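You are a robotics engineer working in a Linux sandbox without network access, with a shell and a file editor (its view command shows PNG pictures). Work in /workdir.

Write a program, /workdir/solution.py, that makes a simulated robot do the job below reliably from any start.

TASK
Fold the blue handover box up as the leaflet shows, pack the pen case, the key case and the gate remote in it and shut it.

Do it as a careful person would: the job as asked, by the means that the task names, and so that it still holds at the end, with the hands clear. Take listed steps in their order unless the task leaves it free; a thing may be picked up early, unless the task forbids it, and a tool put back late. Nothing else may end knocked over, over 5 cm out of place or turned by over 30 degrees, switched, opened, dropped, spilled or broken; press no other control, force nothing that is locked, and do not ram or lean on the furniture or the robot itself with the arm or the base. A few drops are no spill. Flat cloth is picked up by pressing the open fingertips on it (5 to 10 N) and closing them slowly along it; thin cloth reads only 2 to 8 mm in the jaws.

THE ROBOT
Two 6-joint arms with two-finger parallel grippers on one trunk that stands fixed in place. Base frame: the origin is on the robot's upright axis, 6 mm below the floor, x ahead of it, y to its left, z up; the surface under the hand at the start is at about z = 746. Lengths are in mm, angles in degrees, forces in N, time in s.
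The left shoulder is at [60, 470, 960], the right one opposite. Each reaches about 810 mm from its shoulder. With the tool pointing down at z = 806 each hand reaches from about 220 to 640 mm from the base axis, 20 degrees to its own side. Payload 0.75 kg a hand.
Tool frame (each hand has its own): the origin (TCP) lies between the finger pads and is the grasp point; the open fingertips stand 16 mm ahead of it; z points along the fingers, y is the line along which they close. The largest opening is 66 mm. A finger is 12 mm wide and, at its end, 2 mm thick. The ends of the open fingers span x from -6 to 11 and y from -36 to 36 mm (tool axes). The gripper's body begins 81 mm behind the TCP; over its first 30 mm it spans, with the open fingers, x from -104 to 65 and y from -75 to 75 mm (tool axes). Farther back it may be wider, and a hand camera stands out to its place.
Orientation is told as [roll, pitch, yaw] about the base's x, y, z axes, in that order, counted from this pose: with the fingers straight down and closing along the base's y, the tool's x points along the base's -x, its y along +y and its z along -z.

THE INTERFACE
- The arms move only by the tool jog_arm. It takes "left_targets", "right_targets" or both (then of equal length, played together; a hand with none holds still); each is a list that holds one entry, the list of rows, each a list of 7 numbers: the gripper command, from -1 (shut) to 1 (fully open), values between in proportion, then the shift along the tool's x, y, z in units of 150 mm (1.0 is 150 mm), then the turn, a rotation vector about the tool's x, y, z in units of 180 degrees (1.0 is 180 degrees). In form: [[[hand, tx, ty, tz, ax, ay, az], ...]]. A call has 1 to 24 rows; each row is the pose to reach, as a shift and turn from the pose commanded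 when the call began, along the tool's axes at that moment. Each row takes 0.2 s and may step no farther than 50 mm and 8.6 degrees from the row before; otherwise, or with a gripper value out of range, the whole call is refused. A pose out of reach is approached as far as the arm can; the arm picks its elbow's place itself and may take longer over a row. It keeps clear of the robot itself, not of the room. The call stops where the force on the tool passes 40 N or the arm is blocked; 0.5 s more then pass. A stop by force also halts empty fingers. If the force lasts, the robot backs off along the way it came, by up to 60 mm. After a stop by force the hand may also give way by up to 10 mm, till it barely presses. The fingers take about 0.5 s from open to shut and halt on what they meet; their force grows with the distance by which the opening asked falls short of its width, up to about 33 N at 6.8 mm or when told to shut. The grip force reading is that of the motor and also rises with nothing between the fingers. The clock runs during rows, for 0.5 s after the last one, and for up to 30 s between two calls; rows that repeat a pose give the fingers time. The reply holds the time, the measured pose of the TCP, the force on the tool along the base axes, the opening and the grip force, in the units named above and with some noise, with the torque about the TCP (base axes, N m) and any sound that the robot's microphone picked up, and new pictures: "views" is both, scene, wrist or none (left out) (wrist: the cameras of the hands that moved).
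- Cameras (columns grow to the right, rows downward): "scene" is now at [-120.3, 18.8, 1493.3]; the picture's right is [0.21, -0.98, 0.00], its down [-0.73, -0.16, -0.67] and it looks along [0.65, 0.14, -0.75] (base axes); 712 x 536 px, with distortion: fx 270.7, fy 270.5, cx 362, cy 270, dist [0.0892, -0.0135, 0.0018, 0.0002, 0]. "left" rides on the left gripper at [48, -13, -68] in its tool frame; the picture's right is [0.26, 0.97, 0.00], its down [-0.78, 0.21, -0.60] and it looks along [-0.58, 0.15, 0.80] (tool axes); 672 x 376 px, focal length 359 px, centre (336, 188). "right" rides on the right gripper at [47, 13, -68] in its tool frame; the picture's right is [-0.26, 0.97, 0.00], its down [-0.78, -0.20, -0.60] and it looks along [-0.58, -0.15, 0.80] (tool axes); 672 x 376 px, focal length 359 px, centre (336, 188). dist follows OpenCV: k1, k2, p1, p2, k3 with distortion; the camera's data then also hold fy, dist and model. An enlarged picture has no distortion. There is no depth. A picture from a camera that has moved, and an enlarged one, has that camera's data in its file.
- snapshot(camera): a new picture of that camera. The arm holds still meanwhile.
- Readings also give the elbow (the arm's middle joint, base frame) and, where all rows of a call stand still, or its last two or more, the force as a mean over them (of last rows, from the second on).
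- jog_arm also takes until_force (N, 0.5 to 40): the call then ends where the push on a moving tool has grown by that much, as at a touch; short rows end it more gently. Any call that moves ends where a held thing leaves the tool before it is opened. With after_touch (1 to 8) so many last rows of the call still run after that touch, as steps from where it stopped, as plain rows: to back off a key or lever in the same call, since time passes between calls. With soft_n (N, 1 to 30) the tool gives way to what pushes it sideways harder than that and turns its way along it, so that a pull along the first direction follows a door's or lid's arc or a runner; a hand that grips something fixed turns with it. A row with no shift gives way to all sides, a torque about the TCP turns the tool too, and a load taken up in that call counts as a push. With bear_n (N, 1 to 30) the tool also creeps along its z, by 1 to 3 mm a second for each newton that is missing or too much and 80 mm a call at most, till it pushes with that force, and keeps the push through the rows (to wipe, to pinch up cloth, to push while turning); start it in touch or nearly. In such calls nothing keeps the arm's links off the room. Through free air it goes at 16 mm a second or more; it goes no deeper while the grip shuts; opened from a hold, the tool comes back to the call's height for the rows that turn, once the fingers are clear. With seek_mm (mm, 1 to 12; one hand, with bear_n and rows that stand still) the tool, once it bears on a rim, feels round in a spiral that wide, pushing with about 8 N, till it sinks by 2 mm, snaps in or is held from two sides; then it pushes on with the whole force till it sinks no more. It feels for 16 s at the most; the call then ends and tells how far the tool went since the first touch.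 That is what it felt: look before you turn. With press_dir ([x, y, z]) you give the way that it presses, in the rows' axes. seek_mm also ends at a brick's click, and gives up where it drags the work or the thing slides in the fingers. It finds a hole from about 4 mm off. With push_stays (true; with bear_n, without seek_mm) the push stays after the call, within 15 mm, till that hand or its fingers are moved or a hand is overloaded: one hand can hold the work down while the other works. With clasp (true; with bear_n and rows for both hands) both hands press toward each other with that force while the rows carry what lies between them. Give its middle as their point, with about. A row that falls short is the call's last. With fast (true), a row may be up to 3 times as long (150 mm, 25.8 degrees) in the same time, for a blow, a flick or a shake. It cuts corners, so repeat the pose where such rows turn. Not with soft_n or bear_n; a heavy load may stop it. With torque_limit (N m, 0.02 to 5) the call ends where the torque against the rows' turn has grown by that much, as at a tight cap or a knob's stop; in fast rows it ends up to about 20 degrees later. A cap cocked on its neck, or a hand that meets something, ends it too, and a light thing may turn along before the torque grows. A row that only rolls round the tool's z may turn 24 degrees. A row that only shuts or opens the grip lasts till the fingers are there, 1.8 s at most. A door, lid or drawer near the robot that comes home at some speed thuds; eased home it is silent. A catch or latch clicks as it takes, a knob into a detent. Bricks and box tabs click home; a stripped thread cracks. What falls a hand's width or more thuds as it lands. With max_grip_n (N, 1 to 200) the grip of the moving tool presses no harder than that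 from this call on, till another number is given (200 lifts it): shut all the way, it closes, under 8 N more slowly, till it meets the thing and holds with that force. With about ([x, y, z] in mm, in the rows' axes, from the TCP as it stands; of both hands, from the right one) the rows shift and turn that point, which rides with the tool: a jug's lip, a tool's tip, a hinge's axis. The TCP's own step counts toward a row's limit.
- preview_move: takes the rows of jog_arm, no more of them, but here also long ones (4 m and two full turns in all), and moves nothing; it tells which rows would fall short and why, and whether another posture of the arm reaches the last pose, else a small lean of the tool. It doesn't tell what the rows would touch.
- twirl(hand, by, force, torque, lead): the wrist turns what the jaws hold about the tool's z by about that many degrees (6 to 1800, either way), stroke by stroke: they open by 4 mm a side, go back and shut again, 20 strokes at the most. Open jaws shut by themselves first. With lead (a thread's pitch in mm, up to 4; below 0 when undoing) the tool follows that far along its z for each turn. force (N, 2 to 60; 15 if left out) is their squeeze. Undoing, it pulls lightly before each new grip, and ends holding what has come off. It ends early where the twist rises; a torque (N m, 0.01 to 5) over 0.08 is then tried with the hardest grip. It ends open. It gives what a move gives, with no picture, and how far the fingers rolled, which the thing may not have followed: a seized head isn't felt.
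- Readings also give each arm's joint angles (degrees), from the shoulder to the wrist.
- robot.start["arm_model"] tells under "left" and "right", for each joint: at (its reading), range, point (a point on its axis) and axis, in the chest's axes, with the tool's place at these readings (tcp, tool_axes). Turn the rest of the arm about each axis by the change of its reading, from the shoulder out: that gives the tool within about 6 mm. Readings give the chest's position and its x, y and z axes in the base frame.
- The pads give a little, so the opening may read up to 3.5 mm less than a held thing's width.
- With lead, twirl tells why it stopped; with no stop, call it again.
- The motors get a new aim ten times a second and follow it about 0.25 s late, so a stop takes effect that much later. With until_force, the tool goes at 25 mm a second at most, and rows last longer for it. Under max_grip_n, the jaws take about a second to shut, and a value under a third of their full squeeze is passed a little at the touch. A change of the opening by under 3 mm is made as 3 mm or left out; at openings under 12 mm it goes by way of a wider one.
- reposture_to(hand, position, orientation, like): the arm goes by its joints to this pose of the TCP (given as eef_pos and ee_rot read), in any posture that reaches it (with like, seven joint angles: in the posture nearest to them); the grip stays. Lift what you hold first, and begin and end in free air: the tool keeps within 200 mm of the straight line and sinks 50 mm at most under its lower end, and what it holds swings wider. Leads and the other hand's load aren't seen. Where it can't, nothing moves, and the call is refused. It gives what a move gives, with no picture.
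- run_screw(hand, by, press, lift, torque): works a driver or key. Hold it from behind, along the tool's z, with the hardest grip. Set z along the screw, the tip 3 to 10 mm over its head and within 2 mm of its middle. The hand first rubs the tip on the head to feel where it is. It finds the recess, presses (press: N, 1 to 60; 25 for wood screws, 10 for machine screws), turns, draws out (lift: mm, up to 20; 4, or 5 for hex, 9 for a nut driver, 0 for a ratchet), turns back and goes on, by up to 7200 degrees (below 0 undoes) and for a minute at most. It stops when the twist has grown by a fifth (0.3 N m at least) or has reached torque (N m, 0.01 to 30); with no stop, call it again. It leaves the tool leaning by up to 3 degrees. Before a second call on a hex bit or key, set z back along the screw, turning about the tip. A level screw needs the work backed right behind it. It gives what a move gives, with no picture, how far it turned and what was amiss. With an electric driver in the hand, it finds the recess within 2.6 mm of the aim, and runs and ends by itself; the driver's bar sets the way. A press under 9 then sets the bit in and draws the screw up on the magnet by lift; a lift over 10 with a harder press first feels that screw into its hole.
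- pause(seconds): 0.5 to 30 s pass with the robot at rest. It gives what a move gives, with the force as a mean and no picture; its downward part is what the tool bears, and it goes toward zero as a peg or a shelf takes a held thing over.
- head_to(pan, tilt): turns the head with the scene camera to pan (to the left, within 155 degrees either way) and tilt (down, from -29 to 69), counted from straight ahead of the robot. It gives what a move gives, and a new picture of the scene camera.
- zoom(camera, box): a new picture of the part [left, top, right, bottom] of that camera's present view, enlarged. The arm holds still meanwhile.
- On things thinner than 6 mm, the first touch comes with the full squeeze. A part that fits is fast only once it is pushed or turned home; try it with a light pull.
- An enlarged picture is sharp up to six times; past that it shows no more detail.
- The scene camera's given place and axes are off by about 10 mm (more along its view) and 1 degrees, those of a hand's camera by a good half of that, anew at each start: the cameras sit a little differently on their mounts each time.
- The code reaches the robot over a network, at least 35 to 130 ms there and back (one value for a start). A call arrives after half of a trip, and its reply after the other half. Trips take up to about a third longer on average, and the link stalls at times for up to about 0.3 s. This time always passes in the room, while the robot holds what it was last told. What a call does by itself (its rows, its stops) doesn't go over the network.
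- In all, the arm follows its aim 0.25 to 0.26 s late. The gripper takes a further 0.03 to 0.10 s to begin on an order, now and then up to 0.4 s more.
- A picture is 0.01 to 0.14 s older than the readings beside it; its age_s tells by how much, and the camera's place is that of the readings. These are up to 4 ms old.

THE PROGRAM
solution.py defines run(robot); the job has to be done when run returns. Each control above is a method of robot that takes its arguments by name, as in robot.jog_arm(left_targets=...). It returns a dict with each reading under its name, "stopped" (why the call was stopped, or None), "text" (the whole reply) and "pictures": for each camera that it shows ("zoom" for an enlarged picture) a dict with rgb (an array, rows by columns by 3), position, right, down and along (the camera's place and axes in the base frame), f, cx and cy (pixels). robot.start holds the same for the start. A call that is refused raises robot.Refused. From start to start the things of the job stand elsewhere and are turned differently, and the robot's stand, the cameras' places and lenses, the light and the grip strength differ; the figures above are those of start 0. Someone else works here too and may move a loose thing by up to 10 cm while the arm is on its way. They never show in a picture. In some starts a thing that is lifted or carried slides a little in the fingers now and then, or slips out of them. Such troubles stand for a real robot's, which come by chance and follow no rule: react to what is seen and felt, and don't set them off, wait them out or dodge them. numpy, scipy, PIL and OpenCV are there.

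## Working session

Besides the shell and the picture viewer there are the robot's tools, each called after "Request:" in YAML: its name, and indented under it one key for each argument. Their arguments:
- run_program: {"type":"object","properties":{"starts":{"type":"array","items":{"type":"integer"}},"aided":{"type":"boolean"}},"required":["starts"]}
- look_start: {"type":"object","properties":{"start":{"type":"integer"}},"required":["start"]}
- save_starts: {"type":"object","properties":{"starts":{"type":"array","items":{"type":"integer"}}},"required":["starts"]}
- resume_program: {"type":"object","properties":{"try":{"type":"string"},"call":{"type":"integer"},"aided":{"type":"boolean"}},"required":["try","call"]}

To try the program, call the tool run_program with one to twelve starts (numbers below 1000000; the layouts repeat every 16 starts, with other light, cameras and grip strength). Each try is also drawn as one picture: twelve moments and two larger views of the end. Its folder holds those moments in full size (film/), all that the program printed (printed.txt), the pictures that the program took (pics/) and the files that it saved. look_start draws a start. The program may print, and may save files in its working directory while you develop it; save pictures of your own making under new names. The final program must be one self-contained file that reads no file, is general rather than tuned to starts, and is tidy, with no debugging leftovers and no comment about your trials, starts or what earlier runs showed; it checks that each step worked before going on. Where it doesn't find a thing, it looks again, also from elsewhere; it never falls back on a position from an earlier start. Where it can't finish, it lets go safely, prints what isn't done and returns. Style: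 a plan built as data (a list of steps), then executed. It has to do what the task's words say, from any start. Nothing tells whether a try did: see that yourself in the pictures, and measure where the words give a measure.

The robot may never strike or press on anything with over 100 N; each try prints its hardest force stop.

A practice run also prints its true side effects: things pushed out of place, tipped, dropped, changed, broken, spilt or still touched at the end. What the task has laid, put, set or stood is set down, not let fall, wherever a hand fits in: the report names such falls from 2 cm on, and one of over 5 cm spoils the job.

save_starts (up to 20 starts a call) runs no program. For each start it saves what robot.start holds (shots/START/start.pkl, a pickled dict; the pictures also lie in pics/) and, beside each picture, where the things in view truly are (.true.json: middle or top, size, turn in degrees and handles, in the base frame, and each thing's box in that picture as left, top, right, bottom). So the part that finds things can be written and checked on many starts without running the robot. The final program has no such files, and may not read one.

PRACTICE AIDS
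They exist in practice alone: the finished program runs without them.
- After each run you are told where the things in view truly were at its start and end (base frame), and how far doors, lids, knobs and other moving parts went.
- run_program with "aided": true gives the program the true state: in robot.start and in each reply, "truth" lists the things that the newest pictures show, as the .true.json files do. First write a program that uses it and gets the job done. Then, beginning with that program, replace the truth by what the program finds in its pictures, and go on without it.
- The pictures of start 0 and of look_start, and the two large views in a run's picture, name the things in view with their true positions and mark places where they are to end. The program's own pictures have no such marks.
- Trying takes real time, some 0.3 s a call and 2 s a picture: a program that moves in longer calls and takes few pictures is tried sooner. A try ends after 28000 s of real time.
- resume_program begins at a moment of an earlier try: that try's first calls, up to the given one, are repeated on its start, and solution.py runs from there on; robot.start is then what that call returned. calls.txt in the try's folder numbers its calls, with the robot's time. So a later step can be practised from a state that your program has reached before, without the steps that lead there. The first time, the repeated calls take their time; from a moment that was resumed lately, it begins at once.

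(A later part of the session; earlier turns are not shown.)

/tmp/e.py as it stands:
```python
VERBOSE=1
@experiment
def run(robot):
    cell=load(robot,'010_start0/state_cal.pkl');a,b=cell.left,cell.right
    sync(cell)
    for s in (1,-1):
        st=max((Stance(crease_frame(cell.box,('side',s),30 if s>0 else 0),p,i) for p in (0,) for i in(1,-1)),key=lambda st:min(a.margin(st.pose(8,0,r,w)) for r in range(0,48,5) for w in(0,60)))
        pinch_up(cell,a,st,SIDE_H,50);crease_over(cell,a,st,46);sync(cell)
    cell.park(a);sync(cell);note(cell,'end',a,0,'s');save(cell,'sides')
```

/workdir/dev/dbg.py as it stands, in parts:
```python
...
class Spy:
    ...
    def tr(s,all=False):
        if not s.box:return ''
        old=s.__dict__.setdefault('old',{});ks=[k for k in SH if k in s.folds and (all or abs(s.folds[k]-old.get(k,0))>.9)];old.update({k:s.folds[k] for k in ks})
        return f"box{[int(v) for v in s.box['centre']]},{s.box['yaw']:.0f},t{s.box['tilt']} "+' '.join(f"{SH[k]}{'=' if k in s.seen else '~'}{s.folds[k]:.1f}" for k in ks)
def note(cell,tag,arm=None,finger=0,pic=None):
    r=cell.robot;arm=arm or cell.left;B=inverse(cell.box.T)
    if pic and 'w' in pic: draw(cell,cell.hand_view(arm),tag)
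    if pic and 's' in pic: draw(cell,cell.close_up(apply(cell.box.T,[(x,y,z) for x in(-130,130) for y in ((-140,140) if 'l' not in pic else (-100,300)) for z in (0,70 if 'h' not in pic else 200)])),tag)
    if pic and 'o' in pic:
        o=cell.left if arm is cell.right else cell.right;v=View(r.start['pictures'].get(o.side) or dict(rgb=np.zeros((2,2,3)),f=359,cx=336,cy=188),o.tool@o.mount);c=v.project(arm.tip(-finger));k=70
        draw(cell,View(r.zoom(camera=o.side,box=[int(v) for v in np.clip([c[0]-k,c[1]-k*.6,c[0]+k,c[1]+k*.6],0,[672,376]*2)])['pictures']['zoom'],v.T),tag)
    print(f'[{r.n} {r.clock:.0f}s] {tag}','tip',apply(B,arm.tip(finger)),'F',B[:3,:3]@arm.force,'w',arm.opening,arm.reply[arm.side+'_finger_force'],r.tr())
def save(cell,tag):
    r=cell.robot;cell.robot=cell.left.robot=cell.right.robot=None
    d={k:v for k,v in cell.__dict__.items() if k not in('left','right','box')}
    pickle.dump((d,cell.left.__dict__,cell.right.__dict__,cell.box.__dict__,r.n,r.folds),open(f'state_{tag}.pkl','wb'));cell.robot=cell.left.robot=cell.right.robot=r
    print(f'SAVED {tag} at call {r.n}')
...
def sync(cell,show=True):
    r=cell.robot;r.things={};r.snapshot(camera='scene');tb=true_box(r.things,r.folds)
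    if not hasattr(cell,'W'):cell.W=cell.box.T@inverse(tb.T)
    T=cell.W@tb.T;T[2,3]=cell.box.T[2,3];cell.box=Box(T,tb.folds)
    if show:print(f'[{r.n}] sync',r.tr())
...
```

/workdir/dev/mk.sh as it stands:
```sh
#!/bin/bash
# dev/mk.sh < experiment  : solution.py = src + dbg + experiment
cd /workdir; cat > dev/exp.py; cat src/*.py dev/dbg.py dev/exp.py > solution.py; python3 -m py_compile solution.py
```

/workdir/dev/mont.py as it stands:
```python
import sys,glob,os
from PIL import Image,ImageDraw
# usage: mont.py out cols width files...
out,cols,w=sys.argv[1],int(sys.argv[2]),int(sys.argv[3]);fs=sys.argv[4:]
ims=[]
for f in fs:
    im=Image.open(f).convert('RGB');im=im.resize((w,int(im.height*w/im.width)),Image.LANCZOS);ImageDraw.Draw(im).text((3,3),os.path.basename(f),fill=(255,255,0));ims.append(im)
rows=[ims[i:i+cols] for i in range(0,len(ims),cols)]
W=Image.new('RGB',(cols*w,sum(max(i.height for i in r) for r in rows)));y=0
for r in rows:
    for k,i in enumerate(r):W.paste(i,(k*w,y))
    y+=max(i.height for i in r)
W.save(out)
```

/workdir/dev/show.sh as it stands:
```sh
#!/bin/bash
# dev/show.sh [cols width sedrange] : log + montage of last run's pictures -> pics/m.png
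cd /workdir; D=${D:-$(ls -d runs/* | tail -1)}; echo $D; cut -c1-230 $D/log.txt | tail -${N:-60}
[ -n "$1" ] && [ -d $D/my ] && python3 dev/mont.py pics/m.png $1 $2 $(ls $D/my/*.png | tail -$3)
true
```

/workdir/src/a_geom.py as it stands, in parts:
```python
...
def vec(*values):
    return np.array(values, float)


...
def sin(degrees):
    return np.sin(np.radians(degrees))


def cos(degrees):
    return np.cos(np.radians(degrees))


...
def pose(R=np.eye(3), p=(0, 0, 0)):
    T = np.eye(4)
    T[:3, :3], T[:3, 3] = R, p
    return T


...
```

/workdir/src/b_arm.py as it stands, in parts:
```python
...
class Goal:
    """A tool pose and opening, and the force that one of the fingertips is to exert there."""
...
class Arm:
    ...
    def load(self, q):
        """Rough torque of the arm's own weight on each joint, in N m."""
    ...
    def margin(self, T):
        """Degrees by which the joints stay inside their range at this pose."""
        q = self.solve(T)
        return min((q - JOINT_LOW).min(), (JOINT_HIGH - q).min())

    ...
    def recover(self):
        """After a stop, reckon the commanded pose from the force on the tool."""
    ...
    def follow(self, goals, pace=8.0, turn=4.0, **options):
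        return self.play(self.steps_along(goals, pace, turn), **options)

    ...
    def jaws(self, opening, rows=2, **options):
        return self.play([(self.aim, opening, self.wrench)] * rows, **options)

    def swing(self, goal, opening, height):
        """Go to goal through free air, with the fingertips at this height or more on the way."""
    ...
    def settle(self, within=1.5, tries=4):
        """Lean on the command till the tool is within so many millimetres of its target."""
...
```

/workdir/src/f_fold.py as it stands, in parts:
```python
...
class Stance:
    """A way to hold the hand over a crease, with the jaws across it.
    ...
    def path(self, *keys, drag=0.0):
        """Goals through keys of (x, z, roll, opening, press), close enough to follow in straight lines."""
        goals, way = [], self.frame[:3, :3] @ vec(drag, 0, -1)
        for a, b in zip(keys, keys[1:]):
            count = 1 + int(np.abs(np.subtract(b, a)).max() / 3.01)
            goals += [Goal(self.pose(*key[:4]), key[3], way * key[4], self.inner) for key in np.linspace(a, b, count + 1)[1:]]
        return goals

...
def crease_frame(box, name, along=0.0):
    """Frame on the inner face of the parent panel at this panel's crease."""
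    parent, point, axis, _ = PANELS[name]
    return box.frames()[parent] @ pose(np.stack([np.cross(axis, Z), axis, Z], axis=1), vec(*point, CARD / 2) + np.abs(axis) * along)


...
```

```bash
cd /workdir && bash dev/show.sh 3 480 6
```

```text
runs/051_start0
28.46628542895109 26.219385794831076
[331] sync box[414, 93, 748],-4,t0 F=30.7
[331 824s] anchor tip [12.  32.1  2.3] F [ 7.3  3.9 33. ] w 0.0 25.9 box[414, 93, 748],-4,t0 
SAVED g at call 331
[ -2.4  -7.9   4.9  -2.5  -9.4 -10.5  -3.6  -2.7]
[337 836s] k[-60  48 -35  10] tip [   6.5 -136.3   55.6] F [-3.6 -4.3  1. ] w 8.6 0.1 box[414, 93, 748],-4,t0 F=52.3 T=3.4 I=2.8
[338 839s] k[-30  66 -35  30] tip [   1.4 -102.1   72.6] F [-3.2 -6.6  0.5] w 30.4 0.2 box[414, 93, 748],-4,t0 L=77.4 LF=84.7 RF=84.2 F=72.3 T=5.3 I=4.3
[340 842s] k[ -1  76 -35  42] tip [ -0.6 -72.6  82.5] F [-2.8 -6.9  0.8] w 42.2 0.0 box[414, 93, 748],-4,t0 LF=100.0 RF=99.0 F=92.4 T=6.9
SAVED h at call 340
[341 844s] k[ 17  72 -35  45] tip [ -5.2 -55.1  75.6] F [-3.7 -9.3  3.1] w 44.6 0.0 box[414, 93, 748],-4,t0 L=69.6 R=74.1 LF=133.7 RF=146.7 F=101.3 T=13.9 I=10.4
[343 846s] k[ 32  58 -35  45] tip [ -5.2 -45.7  59. ] F [-3.6 -7.5 10.1] w 45.5 1.5 box[414, 93, 748],-4,t0 R=70.7 LF=140.0 RF=145.5 F=103.2 T=50.4 I=11.6
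[344 848s] k[ 45.  47. -24.  51.] tip [ -3.1 -39.8  38.3] F [-3.8 -4.5  7.7] w 51.2 0.9 box[414, 93, 748],-4,t0 L=67.9 R=68.0 LF=168.4 RF=168.5 F=105.9 T=94.2 I=9.4
[345 849s] k[ 39.  30. -15.  42.] tip [ -3.2 -42.2  25.5] F [-2.6 -4.2  7. ] w 41.6 2.0 box[414, 93, 748],-4,t0 LF=172.0 RF=172.0 F=104.9 T=116.0
[346 851s] k[29. 20. -8. 31.] tip [ -3.1 -46.6  21.2] F [-3.8 -3.3  7.1] w 31.7 2.3 box[414, 93, 748],-4,t0 LF=170.9 RF=170.9 F=100.6 T=126.1
[347 853s] k[17. 14. -3. 18.] tip [ -3.2 -55.9  22. ] F [-5.1 -7.4 12. ] w 23.1 20.1 box[414, 93, 748],-4,t0 LF=168.4 RF=168.4 F=91.9 T=142.3 I=2.0
[349 854s] k[ 8. 12.  0.  9.] tip [ -3.  -57.7  22.1] F [ -7.3 -11.   10.2] w 21.8 28.8 box[414, 93, 748],-4,t0 F=89.9 T=145.1
[350 856s] clamp tip [ -3.  -58.1  22.1] F [ -7.9 -10.7   9.6] w 21.4 27.9 box[414, 93, 748],-4,t0 LF=167.5
SAVED f at call 350
[352 864s] open tip [ -3.1 -58.6  23.1] F [-5.1 -9.3  1.3] w 23.8 2.1 box[413, 93, 748],-4,t0 LF=166.3 RF=166.4 F=85.2 T=142.0 I=5.8
box[413, 93, 748],-4,t0 L=67.1 R=67.2 LF=166.3 RF=166.4 LB=77.0 RB=80.8 F=85.2 T=142.0 I=5.8 B=0.0 lid=-0.1 flap~0.0 LW~0.1 RW~0.4
```

View /workdir/pics/m.png

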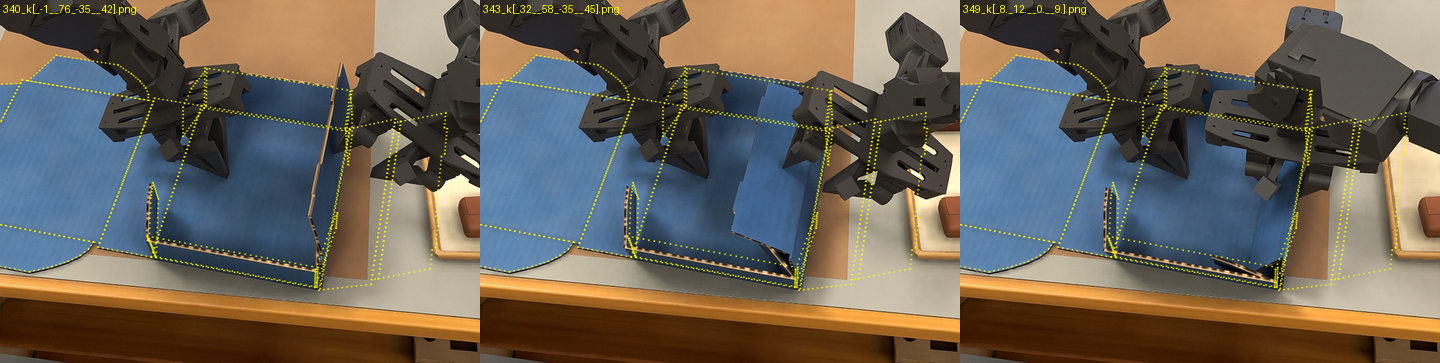

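```bash
cd /workdir
cp dev/exp.py dev/exp_anchor.py && bash dev/mk.sh <<'E'
def pick(arm,frame,K,pitches,inners=(1,-1)):
  S=[Stance(frame,p,i) for p in pitches for i in inners]
  M=[min(arm.margin(s.pose(*k[:4])) for k in K) for s in S];print(np.array(M))
  return S[int(np.argmax(np.minimum(M,10)))]
@experiment
def run(robot):
  cell=load(robot,'051_start0/state_g.pkl');a,b=cell.left,cell.right;robot.tr()
  arm=b
  def key(B,r,rho=40):
    P=vec(5,52)+rho*vec(cos(B),-sin(B))+1.5*vec(sin(B),cos(B));return (*P,r,(P[0]+1.5)/cos(r),0)
  K0=[(-88,78,-45,45,0),(-60,48,-45,35,0),(-39,24,-45,18,0),(-44,10,-18,8,0),(-45,3,5,5,0)]
  K=[(-80,50,-35,10,0),(-45,66,-35,20,0),(-5,72,-35,40,0),(20,66,-35,46,0),(29,52,-32,50,0),(38,47,-26,46,0),key(35,-15),key(55,-8),key(75,-3),key(88,0)]
  FF=[(3,0),(4,1),(3,5),(0,12),(1,20),(0,14),(0,10),(0,6),(0,4)]
  st=pick(b,crease_frame(cell.box,'front',0),K0+K,(0,-10,-20,-30,-40))
  arm.swing(st.pose(*K0[0][:4]),K0[0][3],cell.table+100);arm.settle(1.5)
  for k0,k1 in zip(K0,K0[1:]):
    arm.follow(st.path(k0,k1),max_grip_n=14);note(cell,f'k{np.round(k1[:4])}',arm,st.inner)
  arm.settle(2,2);arm.reply=robot.pause(seconds=8);note(cell,'bent',arm,st.inner,'s')
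  arm.follow(st.path(K0[-1],(-42,20,-22,22,0),(-55,80,-25,36,0),(-85,85,-35,10,0),K[0]),max_grip_n=200);note(cell,'off',arm,st.inner,'s');save(cell,'h')
  for i,(k0,k1) in enumerate(zip(K,K[1:])):
    G=[Goal(g.T,g.opening,st.frame[:3,0]*FF[i][0]-Z*FF[i][1],st.inner) for g in st.path(k0,k1)]
    arm.follow(G);note(cell,f'k{np.round(k1[:4])}',arm,st.inner,'s' if i in(3,) else None)
  arm.jaws(0,4);note(cell,'clamp',arm,1);save(cell,'f')
  arm.reply=robot.pause(seconds=5)
  arm.jaws(25,4);note(cell,'open',arm,1);print(robot.tr(1))
E
```

```text
(no output)
```

Request:
resume_program:
  try: "051_start0"
  call: 331
  aided: true

```text
start 0: the program ran to its end; ended at 909 s after 32 calls; force stops 1, the hardest at 40 N; side effects: keybox front is still touched; keybox inner is still touched; picture: runs/052_start0/film.png
truly, at the start (base frame, mm): blue handover box middle [463.0, 194.0, 748.0], turned -6.0 degrees; pen case middle [538.0, -149.0, 761.0], turned -81.0 degrees; blue handover box inside top [464.0, 196.0, 749.0], turned -6.0 degrees; key case middle [408.0, -139.0, 761.0], turned -78.0 degrees; gate remote middle [477.0, -176.0, 760.0], turned -90.0 degrees; blue handover box left front ear middle [333.0, 103.0, 748.0], turned to -0.0 degrees (shut 90.0, open 0.0); blue handover box left side middle [344.0, 207.0, 748.0], turned to 0.0 degrees (shut 90.0, open 0.0); handover goods tray middle [475.0, -156.0, 751.0], turned -83.0 degrees; blue handover box front wall middle [452.0, 90.0, 748.0], turned to -0.0 degrees (shut 90.0, open 0.0); blue handover box wall top middle [449.0, 61.0, 748.0], turned to -0.0 degrees (shut 90.0, open 0.0); blue handover box left back ear middle [356.0, 311.0, 748.0], turned to 0.0 degrees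 (shut 90.0, open 0.0); blue handover box inner wall middle [446.0, 33.0, 748.0], turned to -0.0 degrees (shut 90.0, open 0.0); blue handover box back wall middle [475.0, 298.0, 748.0], turned to -0.0 degrees (shut 90.0, open 0.0); blue handover box right front ear middle [571.0, 77.0, 748.0], turned to -0.0 degrees (shut 90.0, open 0.0); blue handover box right side middle [582.0, 181.0, 748.0], turned to 0.0 degrees (shut 90.0, open 0.0); blue handover box left lid wing middle [377.0, 412.0, 748.0], turned to 0.0 degrees (shut 90.0, open 0.0)
truly, at the end (base frame, mm): blue handover box middle [416.0, 102.0, 748.0], turned -3.0 degrees; pen case middle [538.0, -149.0, 761.0], turned -81.0 degrees; blue handover box inside top [416.0, 104.0, 749.0], turned -3.0 degrees; key case middle [408.0, -139.0, 761.0], turned -78.0 degrees; gate remote middle [477.0, -176.0, 760.0], turned -90.0 degrees; blue handover box wall top middle [412.0, 23.0, 799.0], turned to 91.3 degrees (shut 90.0, open 0.0); blue handover box inner wall middle [414.0, 51.0, 797.0], turned to 6.8 degrees (shut 90.0, open 0.0); blue handover box front wall middle [412.0, 21.0, 774.0], turned to 85.8 degrees (shut 90.0, open 0.0); blue handover box left front ear middle [346.0, 41.0, 773.0], turned to 112.2 degrees (shut 90.0, open 0.0); blue handover box right back ear middle [486.0, 179.0, 773.0], turned to 80.5 degrees (shut 90.0, open 0.0); blue handover box back wall middle [422.0, 207.0, 748.0], turned to 0.0 degrees (shut 90.0, open 0.0); blue handover box right side middle [510.0, 97.0, 774.0], turned to 91.6 degrees (shut 90.0, open 0.0); blue handover box right front ear middle [483.0, 40.0, 773.0], turned to 126.8 degrees (shut 90.0, open 0.0); blue handover box left back ear middle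 [355.0, 188.0, 773.0], turned to 76.9 degrees (shut 90.0, open 0.0); blue handover box left side middle [323.0, 107.0, 774.0], turned to 90.6 degrees (shut 90.0, open 0.0); blue handover box lid middle [428.0, 306.0, 748.0], turned to -0.0 degrees (shut 90.0, open 0.0)
truly, parts that move: blue handover box left front ear turns from 90 (shut) to 0 (open) degrees: -0 at the start, -0 to 122.4 on the way, 112.2 at the end; blue handover box left side turns from 90 (shut) to 0 (open) degrees: 0 at the start, 0 to 91.4 on the way, 90.6 at the end; blue handover box front wall turns from 90 (shut) to 0 (open) degrees: -0 at the start, -0 to 85.8 on the way, 85.8 at the end; blue handover box wall top turns from 90 (shut) to 0 (open) degrees: -0 at the start, -0 to 91.3 on the way, 91.3 at the end; blue handover box left back ear turns from 90 (shut) to 0 (open) degrees: 0 at the start, 0 to 77 on the way, 76.9 at the end; blue handover box inner wall turns from 90 (shut) to 0 (open) degrees: -0 at the start, -0 to 14.5 on the way, 6.8 at the end; blue handover box back wall turns from 90 (shut) to 0 (open) degrees: -0 at the start, -0 to -0 on the way, 0 at the end; blue handover box right front ear turns from 90 (shut) to 0 (open) degrees: -0 at the start, -0 to 129.7 on the way, 126.8 at the end
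```

```bash
cd /workdir && bash dev/show.sh 3 480 6
```

```text
runs/052_start0
[ -2.4  -6.6   5.1 -10.6  -9.   -9.9 -10.4  -7.4  -9.8  10.7]
[338 839s] k[-60  48 -45  35] tip [   4.5 -143.3   51.4] F [-0.9 -3.1  2.5] w 36.0 0.0 box[414, 93, 748],-4,t0 
[339 841s] k[-39  24 -45  18] tip [   4.6 -123.4   27.2] F [-2.3 -6.4  4.6] w 17.8 0.4 box[414, 93, 748],-4,t0 F=27.8
[340 844s] k[-44  10 -18   8] tip [   5.  -125.    19.2] F [-5.4 -7.6  8.5] w 8.6 3.5 box[414, 93, 748],-4,t0 F=16.6 T=32.5 I=14.5
[341 846s] k[-45   3   5   5] tip [   6.7 -122.6   12.4] F [-4.2 -9.9  8. ] w 8.6 7.8 box[414, 93, 748],-4,t0 F=7.7 T=76.7 I=6.7
[345 856s] bent tip [   6.3 -123.8    7.4] F [ 0.5 -2.9  5.9] w 7.9 5.8 box[414, 93, 748],-4,t0 F=1.3 T=84.7
[349 869s] off tip [   2.  -161.3   50.4] F [-2.8 -3.7  2.5] w 9.9 0.1 box[413, 93, 748],-4,t0 F=13.1 T=48.6 I=1.4
SAVED h at call 349
[350 872s] k[-45  66 -35  20] tip [  -0.2 -122.2   67.7] F [-1.  -5.6  2.6] w 18.5 0.2 box[413, 92, 748],-4,t0 F=28.9 T=68.8 I=3.8
[351 876s] k[ -5  72 -35  40] tip [ -3.7 -81.3  72.9] F [-1.3 -6.5  3.4] w 38.6 0.0 box[413, 92, 748],-4,t0 F=56.6 T=78.9 I=5.5
[352 878s] k[ 20  66 -35  46] tip [ -3.8 -59.5  64.1] F [-1.  -5.1  6.7] w 44.6 0.2 box[413, 92, 748],-4,t0 L=80.3 R=78.4 LF=104.7 RF=109.5 F=71.9 T=86.8 I=7.1
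[354 880s] k[ 29  52 -32  50] tip [ -3.9 -50.3  54.5] F [-3.7 -4.7 15.7] w 48.8 3.4 box[413, 92, 748],-4,t0 L=91.2 R=91.7 LF=122.3 RF=129.5 F=83.9 T=91.2 I=8.5
[355 882s] k[ 38  47 -26  46] tip [ -1.  -43.4  53.6] F [ -7.6 -17.2  30. ] w 47.2 6.2 box[413, 92, 748],-4,t0 
  TXT 356 stopped in row 5 (right hand): the force on the tool passed its limit at 40 N (the readings are from after the stop); the commanded pose is now the measured one
[356 883s] k[ 39.  30. -15.  42.] tip [  1.6 -40.2  55.1] F [0.8 4.6 2.4] w 47.5 3.7 box[414, 94, 748],-4,t0 LF=115.4 RF=126.7 T=90.3
[357 885s] k[29. 20. -8. 31.] tip [  4.1 -37.5  54.2] F [ -4.1 -14.4  26.1] w 38.6 30.6 box[416, 102, 748],-3,t0 LF=113.2 I=9.6
[358 887s] k[17. 14. -3. 18.] tip [  4.  -37.   54.8] F [-1.8 -8.6 23.8] w 38.6 30.0 box[416, 102, 748],-3,t0 
[359 889s] k[ 8. 12.  0.  9.] tip [  3.9 -44.6  55.7] F [ -3.7 -11.   25.5] w 30.7 33.0 box[416, 102, 748],-3,t0 
[360 895s] clamp tip [  3.1 -74.9  53.1] F [-3.8 -8.7 25. ] w 30.4 33.2 box[416, 102, 748],-3,t0 F=85.0 I=8.1
SAVED f at call 360
[362 907s] open tip [  3.3 -74.2  53.2] F [-1.3 -2.3 25.8] w 29.7 16.5 box[416, 102, 748],-3,t0 LF=112.3 T=91.3 I=7.0
box[416, 102, 748],-3,t0 L=90.7 R=91.6 LF=112.3 RF=126.8 LB=76.9 RB=80.5 F=85.7 T=91.3 I=7.0 B=0.0 lid=-0.0 flap~0.0 LW~0.1 RW~0.4
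```

```bash
cd /workdir
bash dev/mk.sh <<'E'
def pick(arm,frame,K,pitches,inners=(1,-1)):
  S=[Stance(frame,p,i) for p in pitches for i in inners]
  M=[min(arm.margin(s.pose(*k[:4])) for k in K) for s in S];print(np.array(M))
  return S[int(np.argmax(np.minimum(M,10)))]
@experiment
def run(robot):
  cell=load(robot,'051_start0/state_g.pkl');a,b=cell.left,cell.right;robot.tr()
  arm=b
  def key(B,r,rho=40):
    P=vec(4,53)+rho*vec(cos(B),-sin(B))+1.5*vec(sin(B),cos(B));return (*P,r,(P[0]+2.5)/cos(r),0)
  K0=[(-88,78,-45,45,0),(-62,50,-45,35,0),(-52,33,-45,18,0),(-57,14,-20,8,0),(-60,4,-12,5,0),(-52,26,-28,20,0),(-40,22,-35,14,0),(-40,18,-35,0,0),(-44,6,-18,0,0),(-45,1,-5,0,0)]
  K=[(-88,50,-35,10,0),(-35,67,-35,25,0),(0,67,-35,48,0),(21,68,-35,50,0),(37,67,-35,50,0),(42,52,-26,50,0),key(20,-20),key(35,-15),key(55,-8),key(75,-3),key(88,0)]
  FF=[(3,0),(4,1),(4,3),(4,4),(2,14),(0,18),(0,14),(0,10),(0,6),(0,4)]
  st=pick(b,crease_frame(cell.box,'front',-20),K0+K,(0,-10,-20,-30,-40))
  arm.swing(st.pose(*K0[0][:4]),K0[0][3],cell.table+100);arm.settle(1.5)
  for i,(k0,k1) in enumerate(zip(K0,K0[1:])):
    arm.follow(st.path(k0,k1),max_grip_n=14 if i<4 else 200)
    if i in(3,7):arm.reply=robot.pause(seconds=6)
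    note(cell,f'k{np.round(k1[:4])}',arm,st.inner)
  arm.follow(st.path(K0[-1],(-42,20,-25,22,0),(-60,80,-30,36,0),(-95,85,-35,10,0),K[0]),max_grip_n=200);note(cell,'off',arm,st.inner,'s');save(cell,'h')
  for i,(k0,k1) in enumerate(zip(K,K[1:])):
    G=[Goal(g.T,g.opening,st.frame[:3,0]*FF[i][0]-Z*FF[i][1],st.inner) for g in st.path(k0,k1)]
    ok=arm.follow(G);note(cell,f'k{np.round(k1[:4])}',arm,st.inner,'s' if i in(3,) else None)
    if not ok:return
  arm.jaws(0,4);note(cell,'clamp',arm,1);save(cell,'f')
  arm.reply=robot.pause(seconds=5)
  arm.jaws(25,4);note(cell,'open',arm,1);print(robot.tr(1))
E
```

```text
(no output)
```

Request:
resume_program:
  try: "051_start0"
  call: 331
  aided: true

```text
start 0: the program ran to its end; ended at 912 s after 35 calls; force stops 0; side effects: keybox is still touched; picture: runs/053_start0/film.png
truly, at the start (base frame, mm): blue handover box middle [463.0, 194.0, 748.0], turned -6.0 degrees; pen case middle [538.0, -149.0, 761.0], turned -81.0 degrees; blue handover box inside top [464.0, 196.0, 749.0], turned -6.0 degrees; key case middle [408.0, -139.0, 761.0], turned -78.0 degrees; gate remote middle [477.0, -176.0, 760.0], turned -90.0 degrees; blue handover box left front ear middle [333.0, 103.0, 748.0], turned to -0.0 degrees (shut 90.0, open 0.0); blue handover box left side middle [344.0, 207.0, 748.0], turned to 0.0 degrees (shut 90.0, open 0.0); handover goods tray middle [475.0, -156.0, 751.0], turned -83.0 degrees; blue handover box front wall middle [452.0, 90.0, 748.0], turned to -0.0 degrees (shut 90.0, open 0.0); blue handover box wall top middle [449.0, 61.0, 748.0], turned to -0.0 degrees (shut 90.0, open 0.0); blue handover box left back ear middle [356.0, 311.0, 748.0], turned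 to 0.0 degrees (shut 90.0, open 0.0); blue handover box inner wall middle [446.0, 33.0, 748.0], turned to -0.0 degrees (shut 90.0, open 0.0); blue handover box back wall middle [475.0, 298.0, 748.0], turned to -0.0 degrees (shut 90.0, open 0.0); blue handover box right front ear middle [571.0, 77.0, 748.0], turned to -0.0 degrees (shut 90.0, open 0.0); blue handover box right side middle [582.0, 181.0, 748.0], turned to 0.0 degrees (shut 90.0, open 0.0); blue handover box left lid wing middle [377.0, 412.0, 748.0], turned to 0.0 degrees (shut 90.0, open 0.0)
truly, at the end (base frame, mm): blue handover box middle [428.0, 190.0, 748.0], turned -10.0 degrees; pen case middle [538.0, -149.0, 761.0], turned -81.0 degrees; blue handover box inside top [428.0, 192.0, 750.0], turned -10.0 degrees; key case middle [408.0, -139.0, 761.0], turned -78.0 degrees; blue handover box front wall middle [409.0, 87.0, 753.0], turned to 11.7 degrees (shut 90.0, open 0.0); blue handover box inner wall middle [402.0, 53.0, 788.0], turned to 31.1 degrees (shut 90.0, open 0.0); blue handover box wall top middle [404.0, 61.0, 761.0], turned to 35.6 degrees (shut 90.0, open 0.0); blue handover box right front ear middle [484.0, 97.0, 780.0], turned to 80.1 degrees (shut 90.0, open 0.0); blue handover box left front ear middle [344.0, 123.0, 779.0], turned to 80.4 degrees (shut 90.0, open 0.0); blue handover box right side middle [526.0, 172.0, 773.0], turned to 76.0 degrees (shut 90.0, open 0.0); blue handover box left side middle [330.0, 208.0, 773.0], turned to 78.9 degrees (shut 90.0, open 0.0); blue handover box right back ear middle [514.0, 256.0, 780.0], turned to 80.6 degrees (shut 90.0, open 0.0); blue handover box back wall middle [447.0, 293.0, 748.0], turned to -0.0 degrees (shut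 90.0, open 0.0); blue handover box left back ear middle [372.0, 284.0, 778.0], turned to 76.8 degrees (shut 90.0, open 0.0); handover goods tray middle [475.0, -156.0, 751.0], turned -83.0 degrees; blue handover box lid middle [465.0, 391.0, 748.0], turned to 0.0 degrees (shut 90.0, open 0.0)
truly, parts that move: blue handover box left front ear turns from 90 (shut) to 0 (open) degrees: -0 at the start, -0 to 80.8 on the way, 80.4 at the end; blue handover box left side turns from 90 (shut) to 0 (open) degrees: 0 at the start, 0 to 78.9 on the way, 78.9 at the end; blue handover box front wall turns from 90 (shut) to 0 (open) degrees: -0 at the start, -0 to 30.7 on the way, 11.7 at the end; blue handover box wall top turns from 90 (shut) to 0 (open) degrees: -0 at the start, -0 to 73.9 on the way, 35.6 at the end; blue handover box left back ear turns from 90 (shut) to 0 (open) degrees: 0 at the start, 0 to 77 on the way, 76.8 at the end; blue handover box inner wall turns from 90 (shut) to 0 (open) degrees: -0 at the start, -0 to 60.4 on the way, 31.1 at the end; blue handover box back wall turns from 90 (shut) to 0 (open) degrees: -0 at the start, -0.1 to -0 on the way, -0 at the end; blue handover box right front ear turns from 90 (shut) to 0 (open) degrees: -0 at the start, -0 to 80.4 on the way, 80.1 at the end
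```

```bash
cd /workdir && bash dev/show.sh 3 480 6
```

```text
runs/053_start0
[  3.4 -10.2   1.   -7.8 -12.9 -12.6  -4.9  -2.1  -8.9  12.6]
[335 836s] k[-62  50 -45  35] tip [ -15.2 -143.5   55.1] F [-1.9 -3.6  2.7] w 36.0 0.1 box[414, 93, 748],-4,t0 
[336 838s] k[-52  33 -45  18] tip [ -15.6 -134.2   35.2] F [-1.9 -3.8  2.4] w 17.8 0.1 box[414, 93, 748],-4,t0 F=29.7
[337 840s] k[-57  14 -20   8] tip [ -15.5 -135.1   23.2] F [-3.2 -5.3  6.6] w 8.6 4.7 box[414, 93, 748],-4,t0 F=16.2 T=13.3 I=27.0
  TXT 338 stopped in row 3 (right hand): the held thing left the tool; the commanded pose is now the measured one
  TXT 339 stopped in row 2 (right hand): the held thing left the tool; the commanded pose is now the measured one
[341 852s] k[-60   4 -12   5] tip [ -16.4 -139.5    7.9] F [-0.7 -0.6  3.9] w 5.6 3.2 box[413, 90, 748],-4,t0 F=0.5 T=7.9 I=60.4
[342 854s] k[-52  26 -28  20] tip [ -15.1 -131.5   30.9] F [ 1.6  4.2 -3.2] w 20.8 0.0 box[413, 91, 748],-4,t0 F=15.1 T=1.4 I=31.8
[343 856s] k[-40  22 -35  14] tip [ -14.4 -124.3   22.6] F [-0.1 -0.6  1.9] w 13.9 0.3 box[413, 91, 748],-4,t0 F=17.4
[344 857s] k[-40  18 -35   0] tip [ -12.4 -121.3   23.9] F [-1.9 -5.6  5.9] w 4.3 32.8 box[415, 98, 748],-4,t0 F=22.8 T=13.9 I=26.6
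[346 866s] k[-44   6 -18   0] tip [ -11.9 -122.5   14.6] F [ 0.5 -3.8  5.3] w 3.0 32.9 box[415, 99, 748],-4,t0 F=10.3 T=55.7 I=12.6
[347 868s] k[-45   1  -5   0] tip [ -12.2 -122.3    8.1] F [ 0.9 -4.8  6.1] w 2.6 32.0 box[416, 100, 748],-4,t0 F=2.5 T=73.9
[351 880s] off tip [ -15.8 -170.3   51.9] F [-2.5 -3.   3. ] w 9.9 0.0 box[416, 101, 748],-4,t0 F=9.7 T=35.4 I=30.8
SAVED h at call 351
[352 885s] k[-35  67 -35  25] tip [ -21.9 -110.6   70.7] F [-1.7 -3.6  3.1] w 25.7 0.1 box[417, 118, 748],-5,t0 F=20.5 T=37.8
[353 888s] k[  0  67 -35  48] tip [-24.  -74.6  70.2] F [-1.1 -5.6  2.5] w 48.5 0.1 box[420, 144, 748],-7,t0 F=23.5 T=42.0 I=34.8
[354 890s] k[ 21  68 -35  50] tip [-25.5 -57.1  66.4] F [-1.7 -5.7  2.5] w 48.5 0.1 box[422, 162, 748],-8,t0 F=22.1
[356 892s] k[ 37  67 -35  50] tip [-26.5 -41.1  63.5] F [-0.8 -6.   2.7] w 48.5 0.0 box[424, 179, 748],-9,t0 
[357 894s] k[ 42  52 -26  50] tip [-25.6 -49.3  30.4] F [-0.8 -4.9  1.5] w 48.5 0.0 box[425, 184, 748],-10,t0 F=15.9 T=38.2 I=32.6
[358 895s] k[ 42.  41. -20.  47.] tip [-25.4 -51.2  18.7] F [-5.5 -9.  12.8] w 48.5 0.2 box[426, 187, 748],-10,t0 T=36.2 I=31.3
[359 896s] k[ 38.  31. -15.  42.] tip [-25.3 -53.4  14.1] F [-2.3 -4.8  6.3] w 42.9 0.1 box[426, 187, 748],-10,t0 
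[360 898s] k[28. 21. -8. 31.] tip [-25.9 -60.6   8. ] F [-1.7 -5.3  3.7] w 30.4 0.1 box[426, 187, 748],-10,t0 
[361 899s] k[16. 15. -3. 18.] tip [-21.5 -70.7   5.9] F [-2.7 -7.6  2.7] w 18.5 0.0 box[427, 190, 748],-10,t0 F=12.2
[362 901s] k[ 7. 13.  0.  9.] tip [-20.1 -78.4   7.9] F [-1.7 -7.1  2.1] w 8.9 0.0 box[428, 190, 748],-10,t0 
[363 902s] clamp tip [-20.4 -82.6   7.6] F [-1.  -6.8  2.1] w 0.0 25.9 box[428, 190, 748],-10,t0 
SAVED f at call 363
[365 909s] open tip [-20.6 -96.    8.2] F [-1.8 -7.1  2.3] w 25.1 0.0 box[428, 190, 748],-10,t0 
box[428, 190, 748],-10,t0 L=78.9 R=76.0 LF=80.4 RF=80.1 LB=76.8 RB=80.6 F=11.7 T=35.6 I=31.1 B=-0.0 lid~0.0 flap~0.0 LW~0.1 RW~0.4
```

```bash
cd /workdir
cp dev/exp.py dev/exp_couple.py && bash dev/mk.sh <<'E'
@experiment
def run(robot):
  cell=load(robot,'053_start0/state_h.pkl');a,b=cell.left,cell.right;robot.tr()
  a.reply=robot.start;print(a.force);a.recover();sync(cell)
  a.follow([Goal(a.target,0,-Z*26-4*cell.box.T[:3,1])]*4);note(cell,'anchor',a)
  arm=b
  def key(B,r,rho=40):
    P=vec(4,53)+rho*vec(cos(B),-sin(B))+1.5*vec(sin(B),cos(B));return (*P,r,(P[0]+2.5)/cos(r),0)
  K=[(-98,50,-35,10,0),(-35,67,-35,25,0),(0,67,-35,48,0),(21,68,-35,50,0),(37,67,-35,50,0),(42,52,-26,50,0),key(20,-20),key(35,-15),key(55,-8),key(75,-3),key(88,0)]
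  FF=[(3,0),(4,1),(4,3),(4,4),(2,14),(0,18),(0,14),(0,10),(0,6),(0,4)]
  st=Stance(crease_frame(cell.box,'front',-20),-40,-1)
  for i,(k0,k1) in enumerate(zip(K,K[1:])):
    G=[Goal(g.T,g.opening,st.frame[:3,0]*FF[i][0]-Z*FF[i][1],st.inner) for g in st.path(k0,k1)]
    ok=arm.follow(G);note(cell,f'k{np.round(k1[:4])}',arm,st.inner,'s' if i in(3,) else None)
    if not ok:return
  arm.jaws(0,4);note(cell,'clamp',arm,1);save(cell,'f');print([k for k in arm.reply if 'left' not in k and 'right' not in k])
  arm.reply=robot.pause(seconds=5)
  arm.jaws(25,4);note(cell,'open',arm,1);print(robot.tr(1));save(cell,'o')
E
```

```text
(no output)
```

Request:
resume_program:
  try: "053_start0"
  call: 351
  aided: true

```text
start 0: the program ran to its end; ended at 904 s after 13 calls; force stops 1, the hardest at 43 N; side effects: keybox is still touched; keybox inner is still touched; picture: runs/054_start0/film.png
truly, at the start (base frame, mm): blue handover box middle [463.0, 194.0, 748.0], turned -6.0 degrees; pen case middle [538.0, -149.0, 761.0], turned -81.0 degrees; blue handover box inside top [464.0, 196.0, 749.0], turned -6.0 degrees; key case middle [408.0, -139.0, 761.0], turned -78.0 degrees; gate remote middle [477.0, -176.0, 760.0], turned -90.0 degrees; blue handover box left front ear middle [333.0, 103.0, 748.0], turned to -0.0 degrees (shut 90.0, open 0.0); blue handover box left side middle [344.0, 207.0, 748.0], turned to 0.0 degrees (shut 90.0, open 0.0); handover goods tray middle [475.0, -156.0, 751.0], turned -83.0 degrees; blue handover box front wall middle [452.0, 90.0, 748.0], turned to -0.0 degrees (shut 90.0, open 0.0); blue handover box wall top middle [449.0, 61.0, 748.0], turned to -0.0 degrees (shut 90.0, open 0.0); blue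 handover box left back ear middle [356.0, 311.0, 748.0], turned to 0.0 degrees (shut 90.0, open 0.0); blue handover box inner wall middle [446.0, 33.0, 748.0], turned to -0.0 degrees (shut 90.0, open 0.0); blue handover box back wall middle [475.0, 298.0, 748.0], turned to -0.0 degrees (shut 90.0, open 0.0); blue handover box right front ear middle [571.0, 77.0, 748.0], turned to -0.0 degrees (shut 90.0, open 0.0); blue handover box right side middle [582.0, 181.0, 748.0], turned to 0.0 degrees (shut 90.0, open 0.0); blue handover box left lid wing middle [377.0, 412.0, 748.0], turned to 0.0 degrees (shut 90.0, open 0.0)
truly, at the end (base frame, mm): blue handover box middle [415.0, 101.0, 748.0], turned -4.0 degrees; pen case middle [538.0, -149.0, 761.0], turned -81.0 degrees; blue handover box inside top [415.0, 103.0, 749.0], turned -4.0 degrees; key case middle [408.0, -139.0, 761.0], turned -78.0 degrees; blue handover box inner wall middle [412.0, 60.0, 806.0], turned to 35.2 degrees (shut 90.0, open 0.0); blue handover box wall top middle [410.0, 32.0, 801.0], turned to 39.8 degrees (shut 90.0, open 0.0); blue handover box front wall middle [410.0, 26.0, 773.0], turned to 98.3 degrees (shut 90.0, open 0.0); blue handover box left front ear middle [331.0, 51.0, 778.0], turned to 132.7 degrees (shut 90.0, open 0.0); blue handover box back wall middle [423.0, 206.0, 748.0], turned to 0.0 degrees (shut 90.0, open 0.0); blue handover box right back ear middle [495.0, 176.0, 781.0], turned to 80.6 degrees (shut 90.0, open 0.0); blue handover box right side middle [516.0, 94.0, 773.0], turned to 73.2 degrees (shut 90.0, open 0.0); blue handover box left side middle [314.0, 108.0, 773.0], turned to 74.0 degrees (shut 90.0, open 0.0); blue handover box left back ear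 middle [347.0, 188.0, 780.0], turned to 76.8 degrees (shut 90.0, open 0.0); blue handover box right front ear middle [492.0, 40.0, 779.0], turned to 133.7 degrees (shut 90.0, open 0.0); blue handover box lid middle [430.0, 305.0, 748.0], turned to -0.0 degrees (shut 90.0, open 0.0); blue handover box right lid wing middle [539.0, 300.0, 748.0], turned to 0.4 degrees (shut 90.0, open 0.0)
truly, parts that move: blue handover box left front ear turns from 90 (shut) to 0 (open) degrees: -0 at the start, -0 to 133.3 on the way, 132.7 at the end; blue handover box left side turns from 90 (shut) to 0 (open) degrees: 0 at the start, 0 to 78.9 on the way, 74 at the end; blue handover box front wall turns from 90 (shut) to 0 (open) degrees: -0 at the start, -0 to 99.6 on the way, 98.3 at the end; blue handover box wall top turns from 90 (shut) to 0 (open) degrees: -0 at the start, -0 to 73.9 on the way, 39.8 at the end; blue handover box left back ear turns from 90 (shut) to 0 (open) degrees: 0 at the start, 0 to 77 on the way, 76.8 at the end; blue handover box inner wall turns from 90 (shut) to 0 (open) degrees: -0 at the start, -0 to 60.4 on the way, 35.2 at the end; blue handover box back wall turns from 90 (shut) to 0 (open) degrees: -0 at the start, -0.1 to -0 on the way, 0 at the end; blue handover box right front ear turns from 90 (shut) to 0 (open) degrees: -0 at the start, -0 to 137.8 on the way, 133.7 at the end
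```

```bash
cd /workdir && bash dev/show.sh 3 480 6
```

```text
runs/054_start0
[-0.4  0.5  0.8]
[352] sync box[416, 101, 748],-4,t0 
[353 882s] anchor tip [10.7 22.9  2.6] F [ 5.5 -1.5 24.3] w 0.0 25.3 box[415, 101, 748],-4,t0 
[354 887s] k[-35  67 -35  25] tip [ -20.5 -113.2   70.5] F [-0.9 -5.1  4.1] w 23.8 0.0 box[415, 101, 748],-4,t0 F=27.6 T=48.6 I=39.2
[355 890s] k[  0  67 -35  48] tip [-20.2 -78.8  71.3] F [ -3.4 -11.    7. ] w 46.2 0.6 box[415, 101, 748],-4,t0 F=44.7 T=58.7 I=44.4
[356 892s] k[ 21  68 -35  50] tip [-19.8 -53.9  81.3] F [ -4.1 -10.2  13.4] w 48.8 0.0 box[415, 101, 748],-4,t0 L=77.2 LF=85.4 RF=85.1 F=75.2 T=41.1 I=35.1
[358 894s] k[ 37  67 -35  50] tip [-19.9 -37.2  83.2] F [-2.7 -9.5 17.3] w 48.8 0.1 box[415, 101, 748],-4,t0 LF=112.9 RF=110.8 F=94.5 T=31.2 I=30.0
[359 895s] k[ 42  52 -26  50] tip [-19.4 -32.6  76.8] F [ -3.4 -11.   28.6] w 48.2 0.1 box[415, 101, 748],-4,t0 LF=116.3 RF=113.8 T=34.3
[360 897s] k[ 42.  41. -20.  47.] tip [-18.8 -30.1  72.7] F [ -4.4 -11.9  37.7] w 47.9 0.1 box[415, 101, 748],-4,t0 L=75.7 LF=120.4 RF=120.0 F=95.7 T=37.9 I=31.1
[361 899s] k[ 38.  31. -15.  42.] tip [-18.5 -33.4  66.9] F [-4.4 -9.9 32.1] w 40.3 0.0 box[415, 101, 748],-4,t0 L=72.4 R=74.5 LF=129.2 RF=136.4 F=98.7 I=33.3
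[362 900s] k[28. 21. -8. 31.] tip [-17.8 -35.2  64.1] F [ -4.4 -11.6  32.5] w 35.6 17.2 box[415, 101, 748],-4,t0 L=73.6 LF=131.9 RF=137.8 T=33.0 I=41.4
  TXT 363 stopped in row 4 (right hand): the force on the tool passed its limit at 43 N (the readings are from after the stop); the commanded pose is now the measured one
[363 901s] k[16. 15. -3. 18.] tip [-15.6 -38.9  64.8] F [-0.4  1.   2.3] w 31.4 0.1 box[415, 101, 748],-4,t0 R=73.4 LF=133.3 RF=134.6 T=39.7 I=35.2
```

View /workdir/runs/054_start0/film.png

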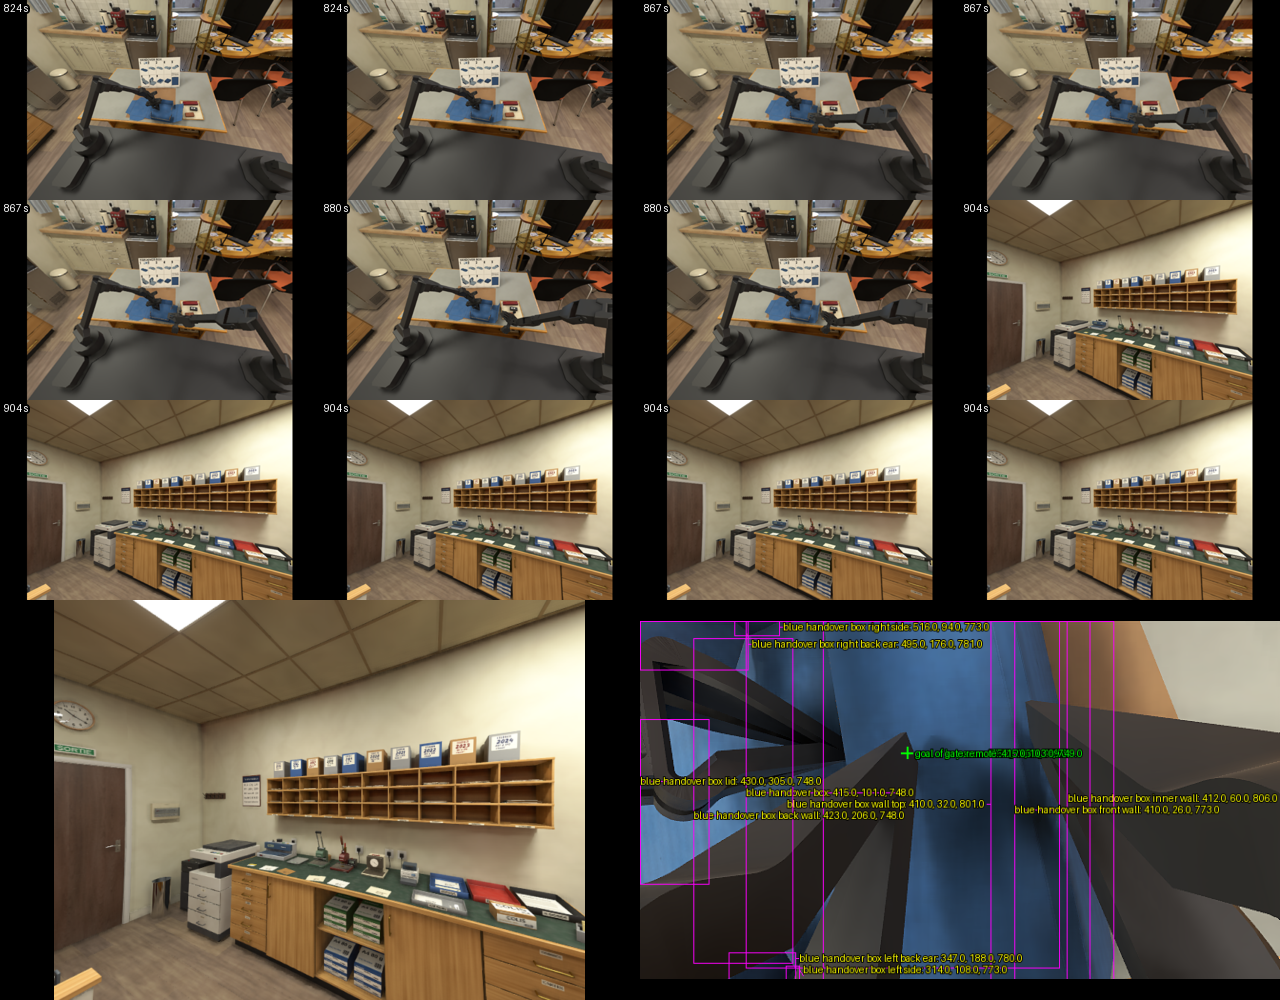

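```bash
cd /workdir && python3 - <<'E'
s=open('dev/exp.py').read()
a=s.index('  K=[(-98');b=s.index('  st=Stance')
s=s[:a]+'''  K=[(-98,50,-35,10,0),(-35,67,-35,60,0),(0,67,-38,66,0),(20,67,-38,66,0),(33,65,-38,62,0),(35,64,-38,50,0),(41,52,-28,50,0),key(20,-20),key(35,-15),key(55,-8),key(75,-3),key(88,0)]
  FF=[(3,0),(4,3),(4,4),(3,5),(3,5),(1,14),(0,18),(0,14),(0,10),(0,6),(0,4)]
'''+s[b:]
open('/tmp/e.py','w').write(s)
E
bash dev/mk.sh < /tmp/e.py
```

```text
(no output)
```

Request:
resume_program:
  try: "053_start0"
  call: 351
  aided: true

```text
start 0: the program ran to its end; ended at 915 s after 18 calls; force stops 0; side effects: keybox is still touched; keybox front is still touched; keybox roll is still touched; keybox inner is still touched; picture: runs/055_start0/film.png
truly, at the start (base frame, mm): blue handover box middle [463.0, 194.0, 748.0], turned -6.0 degrees; pen case middle [538.0, -149.0, 761.0], turned -81.0 degrees; blue handover box inside top [464.0, 196.0, 749.0], turned -6.0 degrees; key case middle [408.0, -139.0, 761.0], turned -78.0 degrees; gate remote middle [477.0, -176.0, 760.0], turned -90.0 degrees; blue handover box left front ear middle [333.0, 103.0, 748.0], turned to -0.0 degrees (shut 90.0, open 0.0); blue handover box left side middle [344.0, 207.0, 748.0], turned to 0.0 degrees (shut 90.0, open 0.0); handover goods tray middle [475.0, -156.0, 751.0], turned -83.0 degrees; blue handover box front wall middle [452.0, 90.0, 748.0], turned to -0.0 degrees (shut 90.0, open 0.0); blue handover box wall top middle [449.0, 61.0, 748.0], turned to -0.0 degrees (shut 90.0, open 0.0); blue handover box left back ear middle [356.0, 311.0, 748.0], turned to 0.0 degrees (shut 90.0, open 0.0); blue handover box inner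 wall middle [446.0, 33.0, 748.0], turned to -0.0 degrees (shut 90.0, open 0.0); blue handover box back wall middle [475.0, 298.0, 748.0], turned to -0.0 degrees (shut 90.0, open 0.0); blue handover box right front ear middle [571.0, 77.0, 748.0], turned to -0.0 degrees (shut 90.0, open 0.0); blue handover box right side middle [582.0, 181.0, 748.0], turned to 0.0 degrees (shut 90.0, open 0.0); blue handover box left lid wing middle [377.0, 412.0, 748.0], turned to 0.0 degrees (shut 90.0, open 0.0)
truly, at the end (base frame, mm): blue handover box middle [415.0, 101.0, 748.0], turned -4.0 degrees; pen case middle [538.0, -149.0, 761.0], turned -81.0 degrees; blue handover box inside top [415.0, 103.0, 749.0], turned -4.0 degrees; key case middle [408.0, -139.0, 761.0], turned -78.0 degrees; blue handover box front wall middle [409.0, 8.0, 770.0], turned to 57.8 degrees (shut 90.0, open 0.0); blue handover box left front ear middle [339.0, 26.0, 778.0], turned to 81.2 degrees (shut 90.0, open 0.0); blue handover box wall top middle [408.0, -5.0, 795.0], turned to 30.2 degrees (shut 90.0, open 0.0); blue handover box inner wall middle [409.0, 19.0, 806.0], turned to 72.8 degrees (shut 90.0, open 0.0); blue handover box back wall middle [423.0, 206.0, 748.0], turned to 0.0 degrees (shut 90.0, open 0.0); blue handover box right back ear middle [493.0, 176.0, 779.0], turned to 80.6 degrees (shut 90.0, open 0.0); blue handover box right side middle [514.0, 94.0, 773.0], turned to 77.5 degrees (shut 90.0, open 0.0); blue handover box left back ear middle [350.0, 188.0, 778.0], turned to 76.8 degrees (shut 90.0, open 0.0); blue handover box left side middle [317.0, 108.0, 773.0], turned to 79.4 degrees (shut 90.0, open 0.0); blue handover box right front ear middle [481.0, 16.0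, 779.0], turned to 80.8 degrees (shut 90.0, open 0.0); blue handover box lid middle [430.0, 305.0, 748.0], turned to -0.0 degrees (shut 90.0, open 0.0); blue handover box right lid wing middle [539.0, 300.0, 748.0], turned to 0.4 degrees (shut 90.0, open 0.0)
truly, parts that move: blue handover box left front ear turns from 90 (shut) to 0 (open) degrees: -0 at the start, -0 to 95.1 on the way, 81.2 at the end; blue handover box left side turns from 90 (shut) to 0 (open) degrees: 0 at the start, 0 to 79.5 on the way, 79.4 at the end; blue handover box front wall turns from 90 (shut) to 0 (open) degrees: -0 at the start, -0 to 57.8 on the way, 57.8 at the end; blue handover box wall top turns from 90 (shut) to 0 (open) degrees: -0 at the start, -0 to 60.5 on the way, 30.2 at the end; blue handover box left back ear turns from 90 (shut) to 0 (open) degrees: 0 at the start, 0 to 76.8 on the way, 76.8 at the end; blue handover box inner wall turns from 90 (shut) to 0 (open) degrees: -0 at the start, -0 to 72.8 on the way, 72.8 at the end; blue handover box back wall turns from 90 (shut) to 0 (open) degrees: -0 at the start, -0 to -0 on the way, 0 at the end; blue handover box right front ear turns from 90 (shut) to 0 (open) degrees: -0 at the start, -0 to 100.6 on the way, 80.8 at the end
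```

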